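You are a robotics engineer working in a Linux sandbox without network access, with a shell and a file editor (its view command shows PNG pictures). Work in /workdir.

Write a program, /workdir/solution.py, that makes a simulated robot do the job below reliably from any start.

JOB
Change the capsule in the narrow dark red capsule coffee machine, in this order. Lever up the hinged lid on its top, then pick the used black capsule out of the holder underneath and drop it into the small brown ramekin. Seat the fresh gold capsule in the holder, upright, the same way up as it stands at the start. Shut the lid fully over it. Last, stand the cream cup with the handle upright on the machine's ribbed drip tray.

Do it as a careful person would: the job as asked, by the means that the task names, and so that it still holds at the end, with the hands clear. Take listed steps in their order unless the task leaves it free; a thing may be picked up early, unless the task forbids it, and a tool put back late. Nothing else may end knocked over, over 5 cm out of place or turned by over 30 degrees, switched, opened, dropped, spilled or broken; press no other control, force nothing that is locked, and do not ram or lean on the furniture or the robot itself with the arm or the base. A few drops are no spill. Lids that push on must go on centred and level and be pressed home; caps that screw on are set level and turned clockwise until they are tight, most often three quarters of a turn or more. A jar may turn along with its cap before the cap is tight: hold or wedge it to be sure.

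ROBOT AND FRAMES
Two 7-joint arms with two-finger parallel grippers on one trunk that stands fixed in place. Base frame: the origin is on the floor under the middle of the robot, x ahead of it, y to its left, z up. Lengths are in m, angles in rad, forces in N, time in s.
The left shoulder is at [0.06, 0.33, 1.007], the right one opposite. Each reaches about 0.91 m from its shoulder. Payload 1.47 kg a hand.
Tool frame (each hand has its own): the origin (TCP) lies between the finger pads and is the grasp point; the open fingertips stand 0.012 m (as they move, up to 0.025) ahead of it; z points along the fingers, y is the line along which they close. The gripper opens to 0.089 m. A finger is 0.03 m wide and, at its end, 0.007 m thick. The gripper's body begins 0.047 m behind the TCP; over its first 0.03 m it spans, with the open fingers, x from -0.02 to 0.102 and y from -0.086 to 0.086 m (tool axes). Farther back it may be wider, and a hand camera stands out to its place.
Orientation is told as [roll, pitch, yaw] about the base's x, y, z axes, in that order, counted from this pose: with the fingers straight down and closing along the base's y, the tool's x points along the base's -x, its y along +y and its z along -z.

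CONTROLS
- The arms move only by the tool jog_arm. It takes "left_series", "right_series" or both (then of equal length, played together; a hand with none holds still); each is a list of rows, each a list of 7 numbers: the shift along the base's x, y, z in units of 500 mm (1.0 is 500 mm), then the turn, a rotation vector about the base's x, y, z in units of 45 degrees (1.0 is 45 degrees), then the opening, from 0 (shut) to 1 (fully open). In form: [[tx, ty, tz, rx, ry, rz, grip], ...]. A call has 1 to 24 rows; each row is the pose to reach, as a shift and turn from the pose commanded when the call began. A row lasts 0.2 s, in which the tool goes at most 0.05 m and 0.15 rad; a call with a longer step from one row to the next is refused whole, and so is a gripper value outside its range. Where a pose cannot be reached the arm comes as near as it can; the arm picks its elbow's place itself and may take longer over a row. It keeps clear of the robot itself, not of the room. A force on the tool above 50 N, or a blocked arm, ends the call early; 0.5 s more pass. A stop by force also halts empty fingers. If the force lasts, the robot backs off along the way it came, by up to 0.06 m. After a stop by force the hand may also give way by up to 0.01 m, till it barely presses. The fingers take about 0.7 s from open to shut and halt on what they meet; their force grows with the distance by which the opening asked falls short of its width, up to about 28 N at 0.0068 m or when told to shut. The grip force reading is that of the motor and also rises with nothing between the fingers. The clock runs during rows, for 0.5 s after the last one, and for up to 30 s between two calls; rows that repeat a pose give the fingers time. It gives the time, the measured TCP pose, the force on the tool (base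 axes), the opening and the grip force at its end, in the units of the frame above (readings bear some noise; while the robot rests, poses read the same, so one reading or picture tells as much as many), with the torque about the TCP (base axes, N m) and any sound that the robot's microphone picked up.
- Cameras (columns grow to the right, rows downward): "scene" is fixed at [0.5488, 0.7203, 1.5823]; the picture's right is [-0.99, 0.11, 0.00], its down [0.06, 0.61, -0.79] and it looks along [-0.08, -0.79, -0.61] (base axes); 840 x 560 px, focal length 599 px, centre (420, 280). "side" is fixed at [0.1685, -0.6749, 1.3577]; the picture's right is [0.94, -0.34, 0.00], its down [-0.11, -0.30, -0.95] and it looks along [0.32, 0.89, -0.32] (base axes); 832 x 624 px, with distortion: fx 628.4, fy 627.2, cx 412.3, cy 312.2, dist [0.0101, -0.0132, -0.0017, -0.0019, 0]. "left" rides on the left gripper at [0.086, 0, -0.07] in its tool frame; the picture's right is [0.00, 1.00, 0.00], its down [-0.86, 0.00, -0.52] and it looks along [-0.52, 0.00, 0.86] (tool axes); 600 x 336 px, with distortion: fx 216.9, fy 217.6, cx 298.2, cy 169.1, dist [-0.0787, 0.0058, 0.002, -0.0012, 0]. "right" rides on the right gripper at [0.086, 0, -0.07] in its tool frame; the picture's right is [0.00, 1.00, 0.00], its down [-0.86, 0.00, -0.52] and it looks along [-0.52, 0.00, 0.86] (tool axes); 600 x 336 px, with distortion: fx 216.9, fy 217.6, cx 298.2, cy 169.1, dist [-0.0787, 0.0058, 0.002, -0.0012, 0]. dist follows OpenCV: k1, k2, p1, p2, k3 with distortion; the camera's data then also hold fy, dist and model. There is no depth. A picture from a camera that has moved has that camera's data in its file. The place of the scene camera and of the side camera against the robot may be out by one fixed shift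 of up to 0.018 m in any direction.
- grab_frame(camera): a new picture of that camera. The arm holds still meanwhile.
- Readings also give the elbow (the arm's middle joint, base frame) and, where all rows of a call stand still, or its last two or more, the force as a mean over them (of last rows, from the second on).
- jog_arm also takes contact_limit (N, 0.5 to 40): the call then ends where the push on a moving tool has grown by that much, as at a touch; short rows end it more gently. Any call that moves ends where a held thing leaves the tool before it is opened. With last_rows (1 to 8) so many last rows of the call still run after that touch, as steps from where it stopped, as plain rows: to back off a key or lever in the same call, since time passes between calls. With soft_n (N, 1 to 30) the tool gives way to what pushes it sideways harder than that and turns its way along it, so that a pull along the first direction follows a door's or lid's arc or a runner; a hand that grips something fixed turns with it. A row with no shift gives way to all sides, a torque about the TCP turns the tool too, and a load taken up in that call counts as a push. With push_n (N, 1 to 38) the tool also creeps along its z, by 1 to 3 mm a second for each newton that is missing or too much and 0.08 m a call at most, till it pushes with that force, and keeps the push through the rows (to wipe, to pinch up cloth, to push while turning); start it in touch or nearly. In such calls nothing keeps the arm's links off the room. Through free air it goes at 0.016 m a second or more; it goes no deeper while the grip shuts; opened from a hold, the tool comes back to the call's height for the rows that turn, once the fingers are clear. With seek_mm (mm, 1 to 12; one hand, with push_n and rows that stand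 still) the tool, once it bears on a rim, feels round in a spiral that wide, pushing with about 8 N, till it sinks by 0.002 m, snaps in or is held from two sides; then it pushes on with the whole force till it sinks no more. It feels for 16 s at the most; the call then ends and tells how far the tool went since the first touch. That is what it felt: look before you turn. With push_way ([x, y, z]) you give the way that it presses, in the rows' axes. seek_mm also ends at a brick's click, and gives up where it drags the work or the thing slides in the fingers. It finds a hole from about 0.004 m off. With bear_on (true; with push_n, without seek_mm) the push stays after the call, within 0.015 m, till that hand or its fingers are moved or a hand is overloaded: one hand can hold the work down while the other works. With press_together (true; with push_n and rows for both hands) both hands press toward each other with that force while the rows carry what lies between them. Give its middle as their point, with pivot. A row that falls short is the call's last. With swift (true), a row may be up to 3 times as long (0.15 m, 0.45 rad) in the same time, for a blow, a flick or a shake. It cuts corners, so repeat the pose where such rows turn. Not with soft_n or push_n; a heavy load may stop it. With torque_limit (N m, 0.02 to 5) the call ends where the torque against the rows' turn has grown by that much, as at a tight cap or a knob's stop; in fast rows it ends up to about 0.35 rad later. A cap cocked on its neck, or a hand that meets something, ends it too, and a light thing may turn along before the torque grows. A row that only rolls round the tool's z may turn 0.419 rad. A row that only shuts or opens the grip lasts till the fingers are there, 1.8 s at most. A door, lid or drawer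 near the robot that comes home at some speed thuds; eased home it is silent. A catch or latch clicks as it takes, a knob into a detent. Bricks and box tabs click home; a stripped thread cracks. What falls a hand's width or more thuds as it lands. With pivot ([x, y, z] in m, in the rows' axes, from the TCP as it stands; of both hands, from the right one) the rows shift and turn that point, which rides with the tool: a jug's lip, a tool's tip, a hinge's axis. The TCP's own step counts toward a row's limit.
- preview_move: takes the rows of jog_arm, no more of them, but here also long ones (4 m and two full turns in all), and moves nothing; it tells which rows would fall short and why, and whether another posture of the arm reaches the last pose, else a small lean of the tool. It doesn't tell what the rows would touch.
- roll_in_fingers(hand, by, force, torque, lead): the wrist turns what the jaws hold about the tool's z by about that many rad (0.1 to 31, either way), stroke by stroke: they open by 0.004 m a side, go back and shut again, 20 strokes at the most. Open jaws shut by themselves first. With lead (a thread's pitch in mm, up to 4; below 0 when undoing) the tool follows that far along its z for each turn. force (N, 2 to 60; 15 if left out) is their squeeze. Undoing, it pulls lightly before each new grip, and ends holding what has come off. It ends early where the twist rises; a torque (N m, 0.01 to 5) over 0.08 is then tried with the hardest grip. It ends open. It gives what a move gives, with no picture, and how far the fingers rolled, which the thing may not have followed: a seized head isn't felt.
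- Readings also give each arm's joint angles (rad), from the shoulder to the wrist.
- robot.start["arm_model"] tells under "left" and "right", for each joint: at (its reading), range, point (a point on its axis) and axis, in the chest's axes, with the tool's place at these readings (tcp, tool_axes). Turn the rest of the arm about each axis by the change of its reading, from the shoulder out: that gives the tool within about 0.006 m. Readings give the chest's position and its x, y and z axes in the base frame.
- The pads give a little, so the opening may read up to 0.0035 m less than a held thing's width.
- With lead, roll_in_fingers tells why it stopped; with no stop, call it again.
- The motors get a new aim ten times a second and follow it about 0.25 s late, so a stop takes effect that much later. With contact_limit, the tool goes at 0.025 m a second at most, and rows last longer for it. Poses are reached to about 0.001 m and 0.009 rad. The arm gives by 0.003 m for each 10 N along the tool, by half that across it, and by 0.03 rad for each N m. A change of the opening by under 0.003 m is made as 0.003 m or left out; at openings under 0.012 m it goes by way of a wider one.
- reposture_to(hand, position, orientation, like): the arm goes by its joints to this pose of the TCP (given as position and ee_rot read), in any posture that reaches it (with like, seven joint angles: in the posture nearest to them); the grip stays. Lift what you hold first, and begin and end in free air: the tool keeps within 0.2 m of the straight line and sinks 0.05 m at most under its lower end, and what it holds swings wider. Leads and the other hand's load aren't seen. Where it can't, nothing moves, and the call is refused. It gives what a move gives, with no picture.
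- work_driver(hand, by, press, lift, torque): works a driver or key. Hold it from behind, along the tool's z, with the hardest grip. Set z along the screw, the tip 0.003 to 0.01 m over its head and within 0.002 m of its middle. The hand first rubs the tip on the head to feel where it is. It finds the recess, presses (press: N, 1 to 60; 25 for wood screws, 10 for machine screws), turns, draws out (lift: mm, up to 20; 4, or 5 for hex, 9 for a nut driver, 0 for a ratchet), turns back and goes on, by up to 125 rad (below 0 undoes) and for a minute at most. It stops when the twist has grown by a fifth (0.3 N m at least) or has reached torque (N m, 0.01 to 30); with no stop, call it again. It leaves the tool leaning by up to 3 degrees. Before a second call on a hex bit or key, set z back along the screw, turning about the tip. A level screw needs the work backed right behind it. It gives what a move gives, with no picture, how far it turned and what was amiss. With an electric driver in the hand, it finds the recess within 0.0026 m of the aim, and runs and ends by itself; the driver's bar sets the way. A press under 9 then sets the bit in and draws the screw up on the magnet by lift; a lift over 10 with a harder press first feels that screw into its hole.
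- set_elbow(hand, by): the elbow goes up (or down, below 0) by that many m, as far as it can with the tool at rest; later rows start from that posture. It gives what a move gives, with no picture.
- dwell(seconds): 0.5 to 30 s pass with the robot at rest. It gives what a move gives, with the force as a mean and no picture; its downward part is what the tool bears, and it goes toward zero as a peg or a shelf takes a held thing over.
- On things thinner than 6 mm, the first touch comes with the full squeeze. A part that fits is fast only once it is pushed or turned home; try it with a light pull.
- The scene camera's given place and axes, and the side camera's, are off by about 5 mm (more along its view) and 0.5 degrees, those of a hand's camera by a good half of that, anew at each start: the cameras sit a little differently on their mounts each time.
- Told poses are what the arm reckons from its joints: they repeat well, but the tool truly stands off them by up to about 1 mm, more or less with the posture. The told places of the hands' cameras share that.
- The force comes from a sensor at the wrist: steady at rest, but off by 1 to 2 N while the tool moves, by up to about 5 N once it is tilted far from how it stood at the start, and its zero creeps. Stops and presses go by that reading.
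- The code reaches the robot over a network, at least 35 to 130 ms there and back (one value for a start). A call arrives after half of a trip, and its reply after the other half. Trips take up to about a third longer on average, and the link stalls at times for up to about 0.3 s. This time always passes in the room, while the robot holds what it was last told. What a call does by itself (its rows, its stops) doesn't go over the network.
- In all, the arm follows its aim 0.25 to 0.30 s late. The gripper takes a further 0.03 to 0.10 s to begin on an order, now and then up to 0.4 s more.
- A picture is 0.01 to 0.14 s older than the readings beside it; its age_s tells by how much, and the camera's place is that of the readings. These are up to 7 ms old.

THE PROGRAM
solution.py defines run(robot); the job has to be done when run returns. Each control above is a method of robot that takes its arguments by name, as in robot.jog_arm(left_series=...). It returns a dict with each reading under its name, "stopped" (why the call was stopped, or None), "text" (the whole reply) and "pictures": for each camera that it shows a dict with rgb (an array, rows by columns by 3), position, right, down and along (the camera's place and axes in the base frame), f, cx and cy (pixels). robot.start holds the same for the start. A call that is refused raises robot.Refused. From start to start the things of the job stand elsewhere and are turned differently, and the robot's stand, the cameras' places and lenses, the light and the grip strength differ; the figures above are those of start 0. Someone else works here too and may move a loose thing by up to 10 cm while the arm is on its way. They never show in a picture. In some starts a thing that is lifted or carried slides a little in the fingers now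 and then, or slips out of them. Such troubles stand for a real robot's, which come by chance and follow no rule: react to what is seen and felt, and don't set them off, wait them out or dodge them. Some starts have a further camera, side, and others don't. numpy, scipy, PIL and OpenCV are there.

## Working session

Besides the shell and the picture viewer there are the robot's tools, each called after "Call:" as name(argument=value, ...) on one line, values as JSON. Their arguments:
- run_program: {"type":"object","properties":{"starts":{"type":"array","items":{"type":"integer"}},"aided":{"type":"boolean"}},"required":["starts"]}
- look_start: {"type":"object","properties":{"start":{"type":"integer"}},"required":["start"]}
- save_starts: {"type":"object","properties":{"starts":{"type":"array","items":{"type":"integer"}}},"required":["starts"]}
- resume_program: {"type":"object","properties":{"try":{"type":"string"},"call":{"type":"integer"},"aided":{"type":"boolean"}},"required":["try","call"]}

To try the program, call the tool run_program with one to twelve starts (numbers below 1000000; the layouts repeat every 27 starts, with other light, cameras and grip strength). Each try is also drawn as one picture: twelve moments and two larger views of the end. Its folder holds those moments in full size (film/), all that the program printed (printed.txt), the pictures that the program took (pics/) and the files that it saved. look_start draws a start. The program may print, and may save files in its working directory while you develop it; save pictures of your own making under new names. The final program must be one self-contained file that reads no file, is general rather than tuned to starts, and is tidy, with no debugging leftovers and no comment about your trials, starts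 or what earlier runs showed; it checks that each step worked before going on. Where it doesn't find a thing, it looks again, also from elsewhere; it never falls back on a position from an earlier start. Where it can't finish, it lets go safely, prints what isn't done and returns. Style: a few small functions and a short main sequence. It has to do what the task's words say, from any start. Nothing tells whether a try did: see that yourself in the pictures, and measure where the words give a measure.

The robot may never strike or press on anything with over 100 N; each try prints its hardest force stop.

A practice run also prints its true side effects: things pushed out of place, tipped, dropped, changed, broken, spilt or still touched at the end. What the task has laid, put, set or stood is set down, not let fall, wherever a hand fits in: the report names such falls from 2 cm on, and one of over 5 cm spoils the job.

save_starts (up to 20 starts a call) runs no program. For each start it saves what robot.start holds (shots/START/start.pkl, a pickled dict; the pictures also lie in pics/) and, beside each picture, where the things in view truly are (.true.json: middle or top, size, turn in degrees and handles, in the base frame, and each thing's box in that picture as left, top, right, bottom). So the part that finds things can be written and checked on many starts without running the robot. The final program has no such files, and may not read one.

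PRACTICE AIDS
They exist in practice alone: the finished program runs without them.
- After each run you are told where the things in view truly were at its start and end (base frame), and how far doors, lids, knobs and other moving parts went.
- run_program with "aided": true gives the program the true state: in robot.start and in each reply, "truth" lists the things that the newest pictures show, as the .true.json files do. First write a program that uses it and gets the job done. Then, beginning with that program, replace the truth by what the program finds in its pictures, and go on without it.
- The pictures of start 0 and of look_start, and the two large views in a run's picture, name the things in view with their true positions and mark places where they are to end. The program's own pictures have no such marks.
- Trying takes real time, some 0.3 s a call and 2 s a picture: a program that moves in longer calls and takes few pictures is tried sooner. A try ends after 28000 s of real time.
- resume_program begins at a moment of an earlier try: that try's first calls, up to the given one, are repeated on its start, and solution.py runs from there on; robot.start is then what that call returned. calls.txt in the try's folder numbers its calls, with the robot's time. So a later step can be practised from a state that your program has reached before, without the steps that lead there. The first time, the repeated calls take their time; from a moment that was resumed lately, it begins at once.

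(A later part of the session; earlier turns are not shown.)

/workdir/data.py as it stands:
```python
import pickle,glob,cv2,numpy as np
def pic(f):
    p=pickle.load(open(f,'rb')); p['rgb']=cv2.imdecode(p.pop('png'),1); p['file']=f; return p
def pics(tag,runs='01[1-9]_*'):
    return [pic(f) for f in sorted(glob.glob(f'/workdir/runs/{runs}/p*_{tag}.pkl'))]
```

```bash
cd /workdir && grep -n "FAULT\|STUCK\|ATT\|SHOWS" runs/019_start2/log.txt | cut -c1-260 | head -60
```

```text
70:    FAULT row 12 of 17
72:    STUCK the left arm was stopped on its way (injected slip)
93:    SHOWS used capsule False 0.18
100:    ATT used capsule I err [-0.4  0.1] 0.0 {'centre': [0.505, -0.009, 0.873], 'yaw': -34.0, 'tilt': 180, 'foot_top_z': [0.86, 0.887]}
104:    SHOWS used capsule False 0.22
105:    STUCK the used capsule has been moved
129:    SHOWS used capsule False 0.13
136:    ATT used capsule I err [-0.4  0.2] 0.0 {'centre': [0.505, -0.009, 0.873], 'yaw': -34.0, 'tilt': 180, 'foot_top_z': [0.86, 0.887]}
140:    SHOWS used capsule False 0.16
141:    STUCK the used capsule has been moved
165:    SHOWS used capsule False 0.15
172:    ATT used capsule I err [ 0.1 -0.4] 0.0 {'centre': [0.505, -0.009, 0.873], 'yaw': -34.0, 'tilt': 180, 'foot_top_z': [0.86, 0.887]}
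176:    SHOWS used capsule False 0.23
177:    STUCK the used capsule has been moved
198:    SHOWS used capsule False 0.15
205:    ATT used capsule I err [ 0.1 -0.4] 0.0 {'centre': [0.505, -0.009, 0.873], 'yaw': -34.0, 'tilt': 180, 'foot_top_z': [0.86, 0.887]}
209:    SHOWS used capsule False 0.15
210:    STUCK the used capsule has been moved
234:    SHOWS used capsule False 0.12
241:    ATT used capsule I err [-0.4 -0.4] 0.0 {'centre': [0.505, -0.009, 0.873], 'yaw': -34.0, 'tilt': 180, 'foot_top_z': [0.86, 0.887]}
245:    SHOWS used capsule False 0.14
246:    STUCK the used capsule has been moved
271:    SHOWS used capsule False 0.13
278:    ATT used capsule I err [0.1 0.1] 0.0 {'centre': [0.505, -0.009, 0.873], 'yaw': -34.0, 'tilt': 180, 'foot_top_z': [0.86, 0.887]}
282:    SHOWS used capsule False 0.21
283:    STUCK the used capsule has been moved
304:    SHOWS used capsule False 0.12
311:    ATT used capsule I err [ 0.3 -0.2] 0.0 {'centre': [0.505, -0.009, 0.873], 'yaw': -34.0, 'tilt': 180, 'foot_top_z': [0.86, 0.887]}
315:    SHOWS used capsule True 0.57
325:    SHOWS ramekin True 0.27
331:    SHOWS used capsule True 1.0
354:    ATT fresh capsule S err [0.7 0.1] 0.0 {'centre': [0.51, 0.185, 0.877], 'yaw': 180.0, 'tilt': 0, 'foot_top_z': [0.864, 0.891]}
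358:    SHOWS fresh capsule True 0.93
363:    FAULT row 11 of 14
365:    STUCK the left arm was stopped on its way (injected slip)
389:    ATT fresh capsule L err [-2.9 -1.5] 230.0 {'centre': [0.463, 0.071, 0.872], 'yaw': -42.0, 'tilt': 108, 'foot_top_z': [0.851, 0.893]}
394:    SHOWS fresh capsule False 0.17
395:    STUCK the fresh capsule has been moved
424:    ATT fresh capsule L err [-2.6 -1.5] 230.0 {'centre': [0.463, 0.071, 0.872], 'yaw': -42.0, 'tilt': 108, 'foot_top_z': [0.851, 0.893]}
431:    SHOWS fresh capsule False 0.17
432:    STUCK the fresh capsule has been moved
460:    ATT fresh capsule L err [-2.6 -1.5] 230.0 {'centre': [0.463, 0.071, 0.872], 'yaw': -42.0, 'tilt': 108, 'foot_top_z': [0.851, 0.893]}
467:    SHOWS fresh capsule False 0.17
468:    STUCK the fresh capsule has been moved
493:    ATT fresh capsule L err [-2.6 -1.5] 230.0 {'centre': [0.463, 0.071, 0.872], 'yaw': -42.0, 'tilt': 108, 'foot_top_z': [0.851, 0.893]}
500:    SHOWS fresh capsule False 0.17
501:    STUCK the fresh capsule has been moved
529:    ATT fresh capsule L err [-2.1 -2. ] 230.0 {'centre': [0.463, 0.071, 0.872], 'yaw': -42.0, 'tilt': 108, 'foot_top_z': [0.851, 0.893]}
534:    SHOWS fresh capsule False 0.17
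535:    STUCK the fresh capsule has been moved
564:    ATT fresh capsule L err [-2.4 -2. ] 230.0 {'centre': [0.463, 0.071, 0.872], 'yaw': -42.0, 'tilt': 108, 'foot_top_z': [0.851, 0.893]}
571:    SHOWS fresh capsule False 0.17
572:    STUCK the fresh capsule has been moved
597:    ATT fresh capsule L err [-2.6 -1.5] 230.0 {'centre': [0.463, 0.071, 0.872], 'yaw': -42.0, 'tilt': 108, 'foot_top_z': [0.851, 0.893]}
604:    SHOWS fresh capsule False 0.17
605:    STUCK the fresh capsule has been moved
633:    ATT fresh capsule L err [-2.6 -1.5] 230.0 {'centre': [0.463, 0.071, 0.872], 'yaw': -42.0, 'tilt': 108, 'foot_top_z': [0.851, 0.893]}
640:    SHOWS fresh capsule False 0.17
641:    STUCK the fresh capsule has been moved
669:    ATT fresh capsule L err [-2.4 -1.5] 230.0 {'centre': [0.463, 0.071, 0.872], 'yaw': -42.0, 'tilt': 108, 'foot_top_z': [0.851, 0.893]}
```

```bash
cd /workdir && cat show.py pl.py | head -120
```

```text
import sys,glob,cv2,numpy as np
from data import pic; from mont import mont
ims=[]
for a in sys.argv[3:]:
    r,ks=a.split(':')
    for k in ks.split(','):
        p=pic(glob.glob(f'runs/{r}/p{int(k):02d}_*.pkl')[0]); im=(255*(p['rgb']/255)**.8).astype(np.uint8)
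        im=im[::-1,::-1].copy() if p['cam']!='scene' else cv2.resize(im,(600,336)); cv2.putText(im,f'{r}:{k}',(5,15),0,.5,(0,255,0)); ims.append(im)
mont(ims,int(sys.argv[2]),sys.argv[1])
import sys,os,time
src=''.join(open('/workdir/src/'+f).read() for f in os.environ.get('SRC','a_base.py b_room.py c_view.py c_mod.py').split())
exec(compile(src,'src','exec'),globals())
from data import *; from mont import *; from tr import things; from lst import truth
np.set_printoptions(precision=2,suppress=True,linewidth=200)
CAM=np.array([[0,1,0],[-.855,0,-.519],[-.519,0,.855]])
def toolview(p): return View(dict(p,position=np.array([.086,0,-.07]),right=CAM[0],down=CAM[1],along=CAM[2]))
def mount(ps):
    V=[toolview(p) for p in ps]
    return best(lambda g:sum(v.edge(FINGERS-(g@CAM)[:,None,None]) for v in V)/len(V),np.zeros(3),[.006]*3,[.001]*3,4)
def draw(p,v,S,z=3,box=None,flip=True,col=(0,255,0),im=None):
    if im is None: im=cv2.resize((255*(p['rgb']/255)**.7).astype(np.uint8),None,fx=z,fy=z,interpolation=cv2.INTER_CUBIC)
    px=(v.pixels(S)+.5)*z-.5
    if px.ndim==3: px=px.mean(1)
    for q in px: cv2.circle(im,tuple(int(round(c)) for c in q),1,col,-1)
    return im
def crop(im,v,c,z,w,h,flip=True):
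    x,y=((v.pixels(np.array(c))+.5)*z).astype(int); im=cv2.copyMakeBorder(im,2000,2000,2000,2000,0)[2000+y-h//2:2000+y+h//2,2000+x-w//2:2000+x+w//2]
    return im[::-1,::-1].copy() if flip else im.copy()
import functools
@functools.lru_cache(None)
def runmount(run,cam):
    f=run+f'/mount_{cam}.npy'
    if not os.path.exists(f): np.save(f,_runmount(run,cam))
    return np.load(f)
def _runmount(run,cam):
    s=int(run.split('start')[1]); ps=[]
    for f in sorted(glob.glob(run+f'/p*_{cam}.pkl')):
        p=pic(f)
        if any(k in f for k in('p02','p03','machine','holder','seated','_open')): ps.append(p)
    import json
    ps.append(dict(ps[0],rgb=cv2.imread(run+f'/pics/000_{cam}.png')[:,:,::-1]))
    v=toolview(dict(ps[0],rgb=np.mean([p['rgb'] for p in ps],0)))
    return best(lambda g:v.edge(FINGERS-(g@CAM)[:,None,None]),np.zeros(3),[.006,.006,.01],[.001]*3,4)[0]
def view(p): return View(p,(p['mount'] if 'mount' in p else runmount(os.path.dirname(p['file']),p['cam'])) if p['cam'] in('left','right') else np.zeros(3))
def place(S,m):
    m=np.atleast_2d(m); c,s=np.cos(np.radians(m[:,2])),np.sin(np.radians(m[:,2])); sh=(-1,)+(1,)*(S.ndim-1); c=c.reshape(sh); s=s.reshape(sh)
    return np.stack([m[:,0].reshape(sh)+c*S[...,0]-s*S[...,1],m[:,1].reshape(sh)+s*S[...,0]+c*S[...,1],S[...,2]+0*c],-1)
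def orthoavg(P,o,ex,ey,w,h,res):
    X,Y=np.meshgrid(np.arange(int(w/res))*res,np.arange(int(h/res))*res)
    G=np.array(o)+X[...,None]*np.array(ex)+Y[...,None]*np.array(ey); A=[]
    for p in P:
        v=view(p); A.append(cv2.remap(p['rgb'],v.pixels(place(G,things(p['T'])['machine'])[0]),None,cv2.INTER_CUBIC))
    return (255*(np.mean(A,0)/255)**.6).astype(np.uint8)

def fakeroom(m):
    r=Room.__new__(Room); r.origin=np.r_[m[:2],0]; r.yaw=m[2]; r.ramekin=r.cup=None; return r
LAST=[0]; _best=best
def best(*a,**k):
    r=_best(*a,**k); LAST[0]=r[1]; return r
```

```bash
cd /workdir && sed -n '94,106p;384,396p' runs/019_start2/log.txt | cut -c1-230; grep -n " pic .*pick_up" runs/019_start2/log.txt runs/019_start3/log.txt runs/019_start4/log.txt | cut -c1-120
```

```text
    LOC used capsule 3 err [6.1 6.1] 1.27
89 143.3 jog r find<examine [ 0.5289 -0.0506  0.9613] F [-0.4 -0.1  0.1] o 0 g 0.0888 q [ 0.6  0.2 -0.2  1.8  0.3  1.1 -1.6]   
90 pic 17 right find<examine 
    LOC used capsule 1 err [-4.9 -0.9] 1.0
93 147.7 jog r examine<remove_used_capsule [ 0.5071 -0.0075  0.9741] F [-0.1 -0.2 -0.3] o 0 g 0.0888 q [ 0.7  0.1 -0.   1.9 -0.1  0.9 -2.8]   
94 pic 18 right examine<remove_used_capsule 
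    ATT used capsule I err [-0.4  0.1] 0.0 {'centre': [0.505, -0.009, 0.873], 'yaw': -34.0, 'tilt': 180, 'foot_top_z': [0.86, 0.887]}
97 150.5 jog r pick_up<remove_used_capsule [ 0.4824 -0.0114  0.9729] F [-0.3  0.1 -0.5] o 0 g 0.0495 q [ 0.7 -0.1  0.   2.2 -0.5  0.6 -2.1]   
98 151.6 jog r pick_up<remove_used_capsule [ 0.5031 -0.0095  0.9238] F [-0.4 -0.1  0.1] o 0 g 0.0495 q [ 0.7  0.1 -0.   2.2 -0.6  0.5 -2. ]   
99 pic 19 right pick_up<remove_used_capsule 
    SHOWS used capsule False 0.22
    STUCK the used capsule has been moved
100 153.5 jog r let_go [ 0.4717 -0.0131  0.9751] F [-0.1 -0.1 -0.3] o 0 g 0.0495 q [ 0.7 -0.1  0.   2.3 -0.5  0.6 -2.1]   
362 483.4 jog l find<examine [0.5077 0.056  0.9624] F [0.1 0.  0. ] o 0 g 0.0888 q [ 0.9  0.4 -0.5  1.5  0.2  1.5 -3.1]   
363 pic 82 left find<examine 
    LOC fresh capsule 1 err [ 2.6 -3. ] 0.84
366 486.2 jog l examine<fetch_fresh_capsule [0.4729 0.0655 0.974 ] F [ 0.1 -0.2  0.1] o 0 g 0.0888 q [ 1.1 -0.1 -0.5  2.1 -0.1  0.9 -2.8]   
367 pic 83 left examine<fetch_fresh_capsule 
    ATT fresh capsule L err [-2.9 -1.5] 230.0 {'centre': [0.463, 0.071, 0.872], 'yaw': -42.0, 'tilt': 108, 'foot_top_z': [0.851, 0.893]}
370 491.9 jog l pick_up<fetch_fresh_capsule [0.4749 0.0778 0.9729] F [ 0.  -0.5 -0.1] o 0 g 0.0495 q [ 1.   0.4 -0.5  1.5 -0.   1.6 -0.6]   
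371 496.0 jog l pick_up<fetch_fresh_capsule [0.4765 0.0888 0.9707] F [-0.5  0.  -0.1] o 1 g 0.0495 q [ 0.9  0.3 -0.7  1.8  0.7  1.5  0.9]   
372 497.0 jog l pick_up<fetch_fresh_capsule [0.4616 0.0719 0.9236] F [0.  0.3 0.1] o 0 g 0.0495 q [ 1.   0.3 -0.7  1.9  0.8  1.4  0.8]   
373 pic 84 left pick_up<fetch_fresh_capsule 
    SHOWS fresh capsule False 0.17
    STUCK the fresh capsule has been moved
374 498.9 jog l let_go [0.4836 0.098  0.9725] F [-0.1  0.  -0.1] o 0 g 0.0495 q [ 0.9  0.3 -0.8  1.8  0.7  1.5  0.8]   
runs/019_start2/log.txt:103:99 pic 19 right pick_up<remove_used_capsule 
runs/019_start2/log.txt:139:134 pic 27 right pick_up<remove_used_capsule 
runs/019_start2/log.txt:175:169 pic 35 right pick_up<remove_used_capsule 
runs/019_start2/log.txt:208:200 pic 43 right pick_up<remove_used_capsule 
runs/019_start2/log.txt:244:235 pic 51 right pick_up<remove_used_capsule 
runs/019_start2/log.txt:281:271 pic 59 right pick_up<remove_used_capsule 
runs/019_start2/log.txt:314:302 pic 67 right pick_up<remove_used_capsule 
runs/019_start2/log.txt:357:341 pic 77 left pick_up<fetch_fresh_capsule 
runs/019_start2/log.txt:393:373 pic 84 left pick_up<fetch_fresh_capsule 
runs/019_start2/log.txt:430:408 pic 91 left pick_up<fetch_fresh_capsule 
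runs/019_start2/log.txt:466:442 pic 98 left pick_up<fetch_fresh_capsule 
runs/019_start2/log.txt:499:472 pic 105 left pick_up<fetch_fresh_capsule 
runs/019_start2/log.txt:533:504 pic 112 left pick_up<fetch_fresh_capsule 
runs/019_start2/log.txt:570:539 pic 119 left pick_up<fetch_fresh_capsule 
runs/019_start2/log.txt:603:569 pic 126 left pick_up<fetch_fresh_capsule 
runs/019_start2/log.txt:639:603 pic 133 left pick_up<fetch_fresh_capsule 
runs/019_start2/log.txt:675:637 pic 140 left pick_up<fetch_fresh_capsule 
runs/019_start3/log.txt:110:107 pic 19 left pick_up<remove_used_capsule 
runs/019_start3/log.txt:158:155 pic 27 left pick_up<remove_used_capsule 
runs/019_start3/log.txt:200:197 pic 35 left pick_up<remove_used_capsule 
runs/019_start3/log.txt:245:241 pic 43 left pick_up<remove_used_capsule 
runs/019_start3/log.txt:293:289 pic 51 left pick_up<remove_used_capsule 
runs/019_start3/log.txt:341:337 pic 59 left pick_up<remove_used_capsule 
runs/019_start3/log.txt:381:376 pic 67 left pick_up<remove_used_capsule 
runs/019_start3/log.txt:429:424 pic 75 left pick_up<remove_used_capsule 
runs/019_start3/log.txt:471:466 pic 83 left pick_up<remove_used_capsule 
runs/019_start4/log.txt:133:120 pic 25 left pick_up<fetch_fresh_capsule 
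runs/019_start4/log.txt:168:151 pic 32 left pick_up<fetch_fresh_capsule 
runs/019_start4/log.txt:200:181 pic 39 left pick_up<fetch_fresh_capsule 
runs/019_start4/log.txt:282:254 pic 58 left pick_up<fetch_fresh_capsule 
runs/019_start4/log.txt:314:284 pic 65 left pick_up<fetch_fresh_capsule 
runs/019_start4/log.txt:343:310 pic 72 left pick_up<fetch_fresh_capsule 
runs/019_start4/log.txt:376:341 pic 79 left pick_up<fetch_fresh_capsule 
runs/019_start4/log.txt:408:371 pic 86 left pick_up<fetch_fresh_capsule 
```

```bash
cd /workdir && python3 show.py v/a.png 3 019_start2:19,67,84,83 019_start3:19,27,35,59 019_start4:25 && ls v | head
```

```text
a.png
b.png
```

View /workdir/v/a.png

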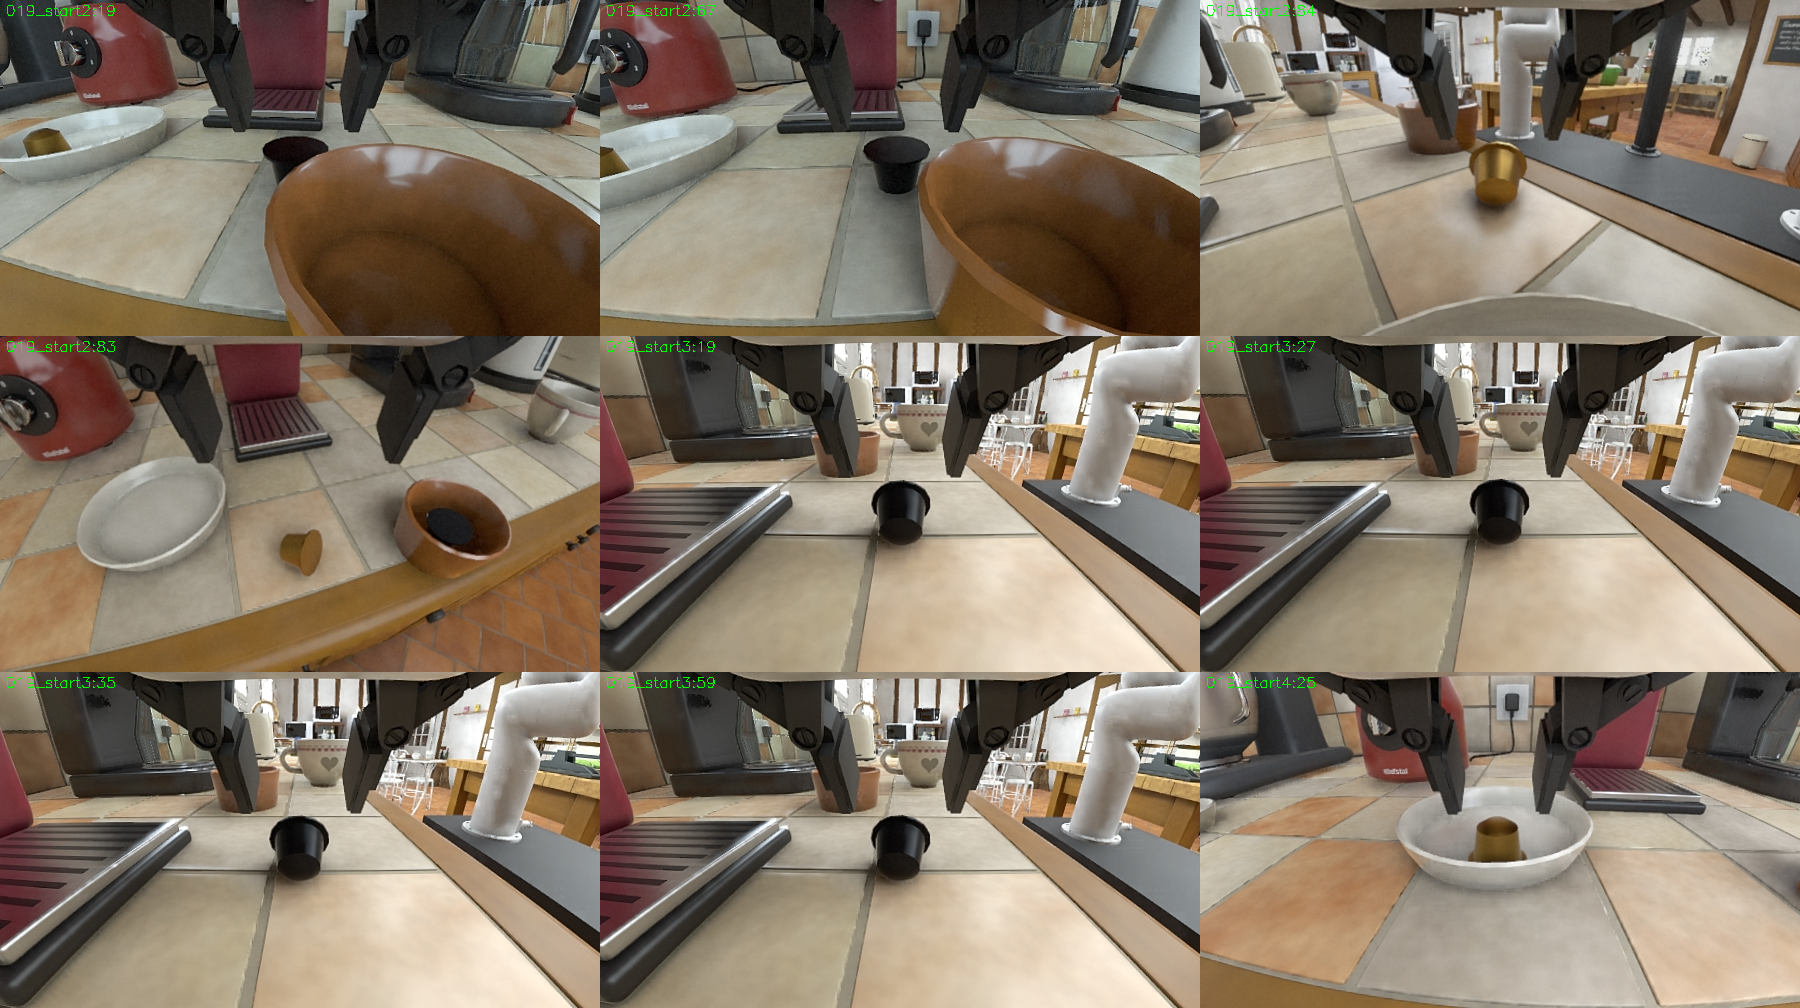

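```bash
cd /workdir && sed -n '104,135p' runs/019_start3/log.txt | cut -c1-260; echo; grep -n "ATT\|STUCK\|FAULT" runs/019_start6/log.txt runs/019_start16/log.txt runs/019_start4/log.txt | cut -c1-220 | awk '!s[substr($0,index($0,"  "))]++'
```

```text
    ATT used capsule L err [-1.2 -3.6] 270.0 {'centre': [0.521, 0.021, 0.872], 'yaw': 44.0, 'tilt': 109, 'foot_top_z': [0.846, 0.899]}
101 143.5 jog l withdraw<pick_up [0.5293 0.0165 1.0599] F [ 0.2 -0.8 -0.9] o 0 g 0.0888 q [ 0.8  0.1 -0.2  1.7 -0.   1.2 -2.9]   
103 146.9 jog l withdraw<pick_up [0.3308 0.2799 1.2498] F [ 0.  -0.9 -0.1] o 1 g 0.0888 q [ 0.6 -0.5 -0.3  1.6 -0.1  2.  -2.5]   
104 152.3 jog l pick_up<remove_used_capsule [0.4275 0.159  1.1068] F [-0.2 -0.8 -0.1] o 0 g 0.0496 q [ 0.3  0.   0.2  1.6 -0.1  1.9 -0.1]   
105 156.8 jog l pick_up<remove_used_capsule [0.5195 0.0433 0.971 ] F [ 0.1 -0.7 -0.7] o 1 g 0.0496 q [0.3 0.1 0.1 2.  0.7 0.9 1.5]   
106 157.8 jog l pick_up<remove_used_capsule [0.5201 0.02   0.9236] F [ 0.4 -0.6 -0.4] o 1 g 0.0496 q [0.3 0.2 0.1 2.1 0.8 0.8 1.5]   
107 pic 19 left pick_up<remove_used_capsule 
    SHOWS used capsule True 0.36
108 161.3 jog l touch<pick_up [0.5208 0.0206 0.8875] F [ 0.7 -0.7 -0.1] o 1 g 0.0496 q [0.3 0.3 0.1 2.1 0.9 0.7 1.4] STOP 14 (left hand): touch  
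109 162.1 jog l pick_up<remove_used_capsule [0.5203 0.0205 0.8906] F [ 0.5 -0.6 -0.8] o 0 g 0.0496 q [0.3 0.2 0.1 2.1 0.8 0.7 1.4]   
110 163.1 jog l fingers<grip [0.5205 0.0206 0.8906] F [ 0.1 -0.6 -0.9] o 1 g 0.0369 q [0.3 0.2 0.1 2.1 0.8 0.7 1.4]   used[0.521,0.021,0.872]/109/45.0
111 164.1 jog l pick_up<remove_used_capsule [0.5205 0.0204 0.9049] F [-0.2 -0.7 -1. ] o 1 g 0.0369 q [0.3 0.2 0.1 2.1 0.8 0.8 1.4]   used[0.521,0.022,0.887]/109/45.0
    STUCK the ramekin is out of reach
112 166.6 jog l let_go [0.5205 0.0209 0.8904] F [ 0.3 -0.6 -0.4] o 0 g 0.0369 q [0.3 0.2 0.1 2.1 0.8 0.7 1.4] STOP 5 (left hand): touch  used[0.521,0.022,0.872]/108/44.0
113 167.7 jog l fingers<let_go [0.5204 0.0196 0.8906] F [ 0.1 -1.  -1. ] o 0 g 0.0568 q [0.3 0.2 0.1 2.1 0.8 0.7 1.4]   used[0.521,0.021,0.872]/109/44.0
114 169.1 jog l let_go [0.5197 0.0541 0.9397] F [-0.1 -0.4 -0.9] o 0 g 0.0572 q [0.3 0.1 0.1 2.1 0.8 0.9 1.4]   
115 170.5 jog l withdraw<let_go [0.5196 0.0548 1.0599] F [ 0.2 -0.7 -1.1] o 0 g 0.0568 q [0.3 0.  0.  1.9 0.6 1.1 1.6]   
117 175.1 jog l withdraw<let_go [0.4228 0.1701 1.1571] F [-0.1 -1.2 -0.4] o 1 g 0.0568 q [ 0.3  0.   0.2  1.4 -0.1  2.  -0.3]   
118 179.5 jog l withdraw<let_go [0.33   0.2791 1.2499] F [ 0.7 -1.5 -0.3] o 1 g 0.0572 q [ 0.6 -0.5 -0.2  1.6 -0.1  2.  -2.5]   
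119 181.5 jog l survey<look_round [0.3298 0.3784 1.2495] F [-0.2 -0.9 -0.2] o 0 g 0.0888 q [ 0.5 -0.5 -0.4  1.6 -0.2  2.  -2.8]   
120 182.7 jog r survey<look_round [ 0.3304 -0.1797  1.2502] F [-0.4 -0.1  0.2] o 1 g 0.0888 q [ 0.5 -0.4  0.   1.6  0.   1.9 -2.4]   
121 pic 20 left survey<look_round 
122 pic 21 right survey<look_round 
123 pic 22 scene survey<look_round 
    AFAR err [-3.5 -3.5] -2.0
    LOC dish 3 err [-4.2 -2.3] 0.56
    LOC cup 3 err [-1.8  0. ] 0.4
    LOC ramekin 3 err [-6.1 -7.6] 0.54
124 189.3 jog r withdraw<look_into_holder [ 0.3304 -0.1802  1.25  ] F [-0.1 -0.1 -0.4] o 1 g 0.0888 q [ 0.5 -0.4  0.   1.6  0.   1.9 -2.4]   
126 190.6 jog r withdraw<look_into_holder [ 0.3308 -0.2804  1.2496] F [-0.7  0.2  0. ] o 1 g 0.0888 q [ 0.4 -0.5 -0.2  1.6 -0.1  2.  -2.6]   
128 194.4 jog l look_into_holder<remove_used_capsule [0.653  0.0405 1.1757] F [ 0.1 -1.  -0.5] o 1 g 0.0888 q [ 0.7  0.3 -0.2  1.2 -0.2  1.2 -2.6]   
129 pic 23 left look_into_holder<remove_used_capsule 

runs/019_start6/log.txt:71:    FAULT row 8 of 10
runs/019_start6/log.txt:73:    STUCK the left arm was stopped on its way (injected slip)
runs/019_start6/log.txt:102:    ATT used capsule L err [-3.2  1. ] 180.0 {'centre': [0.464, 0.188, 0.872], 'yaw': 129.0, 'tilt': 109, 'foot_top_z': [0.846, 0.899]}
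runs/019_start6/log.txt:147:    ATT fresh capsule S err [0.9 0.7] 0.0 {'centre': [0.51, 0.285, 0.877], 'yaw': 180.0, 'tilt': 0, 'foot_top_z': [0.864, 0.891]}
runs/019_start6/log.txt:156:    FAULT row 9 of 14
runs/019_start6/log.txt:182:    ATT fresh capsule L err [-1.5 -1.5] 230.0 {'centre': [0.508, 0.055, 0.872], 'yaw': 129.0, 'tilt': 108, 'foot_top_z': [0.844, 0.9]}
runs/019_start6/log.txt:185:    STUCK the capsule is out of reach
runs/019_start6/log.txt:209:    ATT fresh capsule L err [-2.1 -1.3] 230.0 {'centre': [0.508, 0.055, 0.872], 'yaw': 129.0, 'tilt': 108, 'foot_top_z': [0.844, 0.9]}
runs/019_start6/log.txt:236:    ATT fresh capsule L err [-1.6 -1.8] 230.0 {'centre': [0.508, 0.055, 0.872], 'yaw': 129.0, 'tilt': 108, 'foot_top_z': [0.844, 0.9]}
runs/019_start6/log.txt:286:    ATT fresh capsule L err [-1.6 -1.3] 230.0 {'centre': [0.508, 0.055, 0.872], 'yaw': 129.0, 'tilt': 108, 'foot_top_z': [0.844, 0.9]}
runs/019_start6/log.txt:363:    ATT fresh capsule L err [-2.  -1.5] 230.0 {'centre': [0.508, 0.055, 0.872], 'yaw': 129.0, 'tilt': 108, 'foot_top_z': [0.844, 0.9]}
runs/019_start6/log.txt:390:    ATT fresh capsule L err [-1.1 -1.3] 230.0 {'centre': [0.508, 0.055, 0.872], 'yaw': 129.0, 'tilt': 108, 'foot_top_z': [0.844, 0.9]}
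runs/019_start16/log.txt:71:    FAULT row 3 of 16
runs/019_start16/log.txt:73:    STUCK the right arm was stopped on its way (injected slip)
runs/019_start16/log.txt:102:    ATT used capsule L err [0.2 2.6] 60.0 {'centre': [0.545, -0.298, 0.872], 'yaw': -36.0, 'tilt': 108, 'foot_top_z': [0.844, 0.9]}
runs/019_start16/log.txt:115:    STUCK the right arm was stopped on its way (stopped in row 4 (right hand): the held thing left the tool; the commanded pose is now the measured one)
runs/019_start16/log.txt:146:    ATT used capsule L err [0.1 2.5] 30.0 {'centre': [0.527, -0.336, 0.872], 'yaw': -105.0, 'tilt': 109, 'foot_top_z': [0.846, 0.899]}
runs/019_start16/log.txt:192:    ATT fresh capsule S err [0.1 0.2] 0.0 {'centre': [0.598, -0.194, 0.877], 'yaw': 135.0, 'tilt': 0, 'foot_top_z': [0.864, 0.891]}
runs/019_start16/log.txt:201:    FAULT row 3 of 14
runs/019_start16/log.txt:228:    ATT fresh capsule L err [-1.1 -2.4] 240.0 {'centre': [0.593, -0.226, 0.876], 'yaw': 146.0, 'tilt': 108, 'foot_top_z': [0.855, 0.897]}
runs/019_start16/log.txt:256:    ATT fresh capsule L err [-0.7 -2.5] 240.0 {'centre': [0.593, -0.226, 0.876], 'yaw': 146.0, 'tilt': 108, 'foot_top_z': [0.855, 0.897]}
runs/019_start16/log.txt:284:    ATT fresh capsule L err [-0.6 -2.5] 240.0 {'centre': [0.593, -0.226, 0.876], 'yaw': 146.0, 'tilt': 108, 'foot_top_z': [0.855, 0.897]}
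runs/019_start16/log.txt:308:    ATT fresh capsule L err [-1.2 -2.4] 240.0 {'centre': [0.593, -0.226, 0.876], 'yaw': 146.0, 'tilt': 108, 'foot_top_z': [0.855, 0.897]}
runs/019_start16/log.txt:336:    ATT fresh capsule L err [-1. -2.] 240.0 {'centre': [0.593, -0.226, 0.876], 'yaw': 146.0, 'tilt': 108, 'foot_top_z': [0.855, 0.897]}
runs/019_start16/log.txt:364:    ATT fresh capsule L err [-0.8 -2.3] 240.0 {'centre': [0.593, -0.226, 0.876], 'yaw': 146.0, 'tilt': 108, 'foot_top_z': [0.855, 0.897]}
runs/019_start16/log.txt:388:    ATT fresh capsule L err [-1.4 -2.2] 240.0 {'centre': [0.593, -0.226, 0.876], 'yaw': 146.0, 'tilt': 108, 'foot_top_z': [0.855, 0.897]}
runs/019_start4/log.txt:71:    FAULT row 1 of 11
runs/019_start4/log.txt:130:    ATT fresh capsule S err [0.9 0.2] 0.0 {'centre': [0.46, 0.285, 0.877], 'yaw': 180.0, 'tilt': 0, 'foot_top_z': [0.864, 0.891]}
runs/019_start4/log.txt:165:    ATT fresh capsule L err [-3.8 -0.6] 200.0 {'centre': [0.484, 0.099, 0.872], 'yaw': -73.0, 'tilt': 108, 'foot_top_z': [0.851, 0.893]}
runs/019_start4/log.txt:170:    STUCK the fresh capsule has been moved
runs/019_start4/log.txt:197:    ATT fresh capsule L err [-3.7 -0.6] 200.0 {'centre': [0.484, 0.099, 0.872], 'yaw': -73.0, 'tilt': 108, 'foot_top_z': [0.851, 0.893]}
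runs/019_start4/log.txt:229:    ATT fresh capsule L err [-4.3 -0.1] 200.0 {'centre': [0.484, 0.099, 0.872], 'yaw': -73.0, 'tilt': 108, 'foot_top_z': [0.851, 0.893]}
runs/019_start4/log.txt:252:    ATT fresh capsule L err [-4.2 -0.6] 200.0 {'centre': [0.484, 0.099, 0.872], 'yaw': -73.0, 'tilt': 108, 'foot_top_z': [0.851, 0.893]}
runs/019_start4/log.txt:279:    ATT fresh capsule L err [-3.3 -0.1] 200.0 {'centre': [0.484, 0.099, 0.872], 'yaw': -73.0, 'tilt': 108, 'foot_top_z': [0.851, 0.893]}
runs/019_start4/log.txt:340:    ATT fresh capsule L err [-4.  -0.5] 200.0 {'centre': [0.484, 0.099, 0.872], 'yaw': -73.0, 'tilt': 108, 'foot_top_z': [0.851, 0.893]}
runs/019_start4/log.txt:373:    ATT fresh capsule L err [-4.  0.] 200.0 {'centre': [0.484, 0.099, 0.872], 'yaw': -73.0, 'tilt': 108, 'foot_top_z': [0.851, 0.893]}
```

```bash
cd /workdir && cat kin.py tr.py lst.py t_p.py; cat data.py | head -30; grep -h "preview" runs/019_start*/log.txt | cut -c1-220 | awk '{$1="";print}' | sort | uniq -c | sort -rn | head -30
```

```text
import numpy as np,pickle
from scipy.spatial.transform import Rotation as Rot
from scipy.optimize import least_squares
M=pickle.load(open('/workdir/shots/0/start.pkl','rb'))['arm_model']
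R0=np.diag([-1.,1,-1])
def tool(yaw,tilt,roll=0):
    "tilt>0: fingers point forward along azimuth yaw; roll about tool z (deg)"
    return (Rot.from_euler('ZY',[yaw,-tilt],degrees=True).as_matrix()@R0@Rot.from_euler('z',roll,degrees=True).as_matrix())
def fk(h,q,all=False):
    m=M[h];R=np.eye(3);t=np.zeros(3);pts=[];ax=[]
    for i in range(7):
        a=np.array(m['axis'][i]);p=np.array(m['point'][i])
        pts.append(R@p+t+[0,0,1.007]);ax.append(R@a)
        r=Rot.from_rotvec(a/np.linalg.norm(a)*(q[i]-m['at'][i])).as_matrix()
        t=t+R@(p-r@p);R=R@r
    P=R@np.array(m['tcp'])+t+[0,0,1.007];Q=R@np.array(m['tool_axes']).T
    return (P,Q,np.array(pts),np.array(ax)) if all else (P,Q)
def ik(h,p,R,q0=None,n=150):
    m=M[h];q=np.array(m['at'] if q0 is None else q0,float);lo,hi=np.array(m['range']).T
    for _ in range(n):
        P,Q,pts,ax=fk(h,q,True)
        e=np.r_[p-P,.3*Rot.from_matrix(R@Q.T).as_rotvec()]
        if np.linalg.norm(e)<2e-4:break
        J=np.vstack([np.cross(ax,P-pts).T,.3*ax.T])
        d=J.T@np.linalg.solve(J@J.T+3e-4*np.eye(6),e)
        q=np.clip(q+d/max(1,np.abs(d).max()/.2),lo,hi)
    return q,np.linalg.norm(e)
if __name__=='__main__':
    np.set_printoptions(precision=2,suppress=True)
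    for h,p in [('left',[.735,.04,1.10]),('left',[.735,.14,1.10]),('left',[.685,.04,1.10]),('left',[.735,.04,1.16]),('left',[.57,-.25,.9]),('left',[.756,-.042,.9]),('left',[.482,-.204,.9]),('right',[.65,.14,.93])]:
        for yaw in (0,-20,-40) if h=='left' else (0,20,40):
            print(h,p,yaw,[(t,round(float(ik(h,np.array(p),tool(yaw,t))[1])*1000)) for t in (0,10,20,30,40,50)], ik(h,np.array(p),tool(yaw,30))[0])
import numpy as np,json,glob,pickle
from lst import truth
def toward(y): return np.array([np.cos(np.radians(y)),np.sin(np.radians(y)),0])
def things(T):
    o={}
    if 'capsule holder' in T:
        t=T['capsule holder']; o['machine']=np.r_[t['top'][:2],t['yaw']+90]
    elif 'capsule machine lid' in T:
        t=T['capsule machine lid']; yaw=np.degrees(np.arctan2(t['axis'][1],t['axis'][0]))-90; o['machine']=np.r_[(np.array(t['pivot'])-.043*toward(yaw))[:2],yaw]
    if 'capsule machine lid' in T:
        t=T['capsule machine lid']; o['lid']=t['now']
    if 'ramekin' in T: o['ramekin']=np.r_[T['ramekin']['centre'][:2],T['ramekin']['foot_top_z'][0]]
    if 'breakfast cup' in T:
        t=T['breakfast cup']; o['handle']=t['yaw']; o['cup']=np.r_[t['centre'][:2],t['foot_top_z'][0]]-.0165*toward(t['yaw'])
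    for k,n in(('gold','gold'),('gold','coffee capsule'),('used','used'),('dish','capsule dish')):
        if n in T: t=T[n]; o[k]=np.r_[t['centre'][:2],t['foot_top_z'][0]]; o[k+'_tilt']=t['tilt']
    return o
import json,pickle,glob,os,sys
import numpy as np
def truth(s):
    T={}
    for f in sorted(glob.glob(f'shots/{s}/pics/*.true.json')):
        for t in json.load(open(f))['things']:
            T.setdefault(t['name'],t)
    return T
if __name__=='__main__':
  for s in range(40):
    T=truth(s); d=pickle.load(open(f'shots/{s}/start.pkl','rb'))
    print(s,list(d['pictures']),'chest',d['chest position'],'L',d['left_position'],'R',d['right_position'],'scene',d['pictures']['scene']['position'])
    for n,t in T.items():
        print('    ',n,{k:v for k,v in t.items() if k not in('name','box','moves','tilt','shut_open')})
import os; os.environ['SRC']='a_base.py b_room.py c_view.py c_mod.py c_find.py d_steps.py'
from pl import *
r=fakeroom([.685,.09,0]); r.dish=None
for n,p,o in(('front',pose(r.at(-.15,0,1.17),0,35),FULL_GAP),('holder',over_holder(r,.074,-.03),FULL_GAP),('seated',over_holder(r,.024),.033)): print(n,p,r.hand_clearance([p],o), gate_to(r,p,o))
print(r.hand_clearance(between([over_holder(r,.024),over_holder(r,.074,-.03)],.03,15),FULL_GAP), r.hand_clearance(between([pose([.33,.28,1.25],15,0),over_holder(r,.074,-.03)],.03,15),FULL_GAP))
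print(low_way(r,over_holder(r,.032,-.095),pose([.5,0,.9],0,30)))
for p in pics('find_*','01[678]*'):
    o=things(p['T']); v=view(p)
    if 'dish' in o and apart(v.place,o['dish'])<.12:
        r=fakeroom(o['machine']); d=locate(r,DISH,[v],o['dish']+.01); print(None if d is None else ((d-o['dish'])[:2]*1000).round(),round(LAST[0],2),end='; ')
import pickle,glob,cv2,numpy as np
def pic(f):
    p=pickle.load(open(f,'rb')); p['rgb']=cv2.imdecode(p.pop('png'),1); p['file']=f; return p
def pics(tag,runs='01[1-9]_*'):
    return [pic(f) for f in sorted(glob.glob(f'/workdir/runs/{runs}/p*_{tag}.pkl'))]
      1  preview withdraw<survey ['row 2 (row 2: joint 5, 6 at its end (1 is at the shoulder); short by 0.091 m and 0.279 rad']
      1  preview withdraw<look_at_front ['row 3 (row 3: joint 5, 6 at its end (1 is at the shoulder); short by 0.088 m and 0.279 rad']
      1  preview way_to_capsule<pick_up ['row 2, 3, 4, 5, 6, 7 (row 2: joint 7 at its end (1 is at the shoulder); short by 0.002 m a']
      1  preview way_to_capsule<pick_up ['row 2, 3, 4, 5, 6 (row 2: joint 7 at its end (1 is at the shoulder); short by 0.003 m and ']
      1  preview way_to_capsule<pick_up ['row 2, 3, 4, 5, 6 (row 2: joint 7 at its end (1 is at the shoulder); short by 0.001 m and ']
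      1  preview look_at_front<stands_on_tray ['row 2 (row 2: the arm is stretched; short by 0.007 m and 0.017 rad; another posture of the']
```

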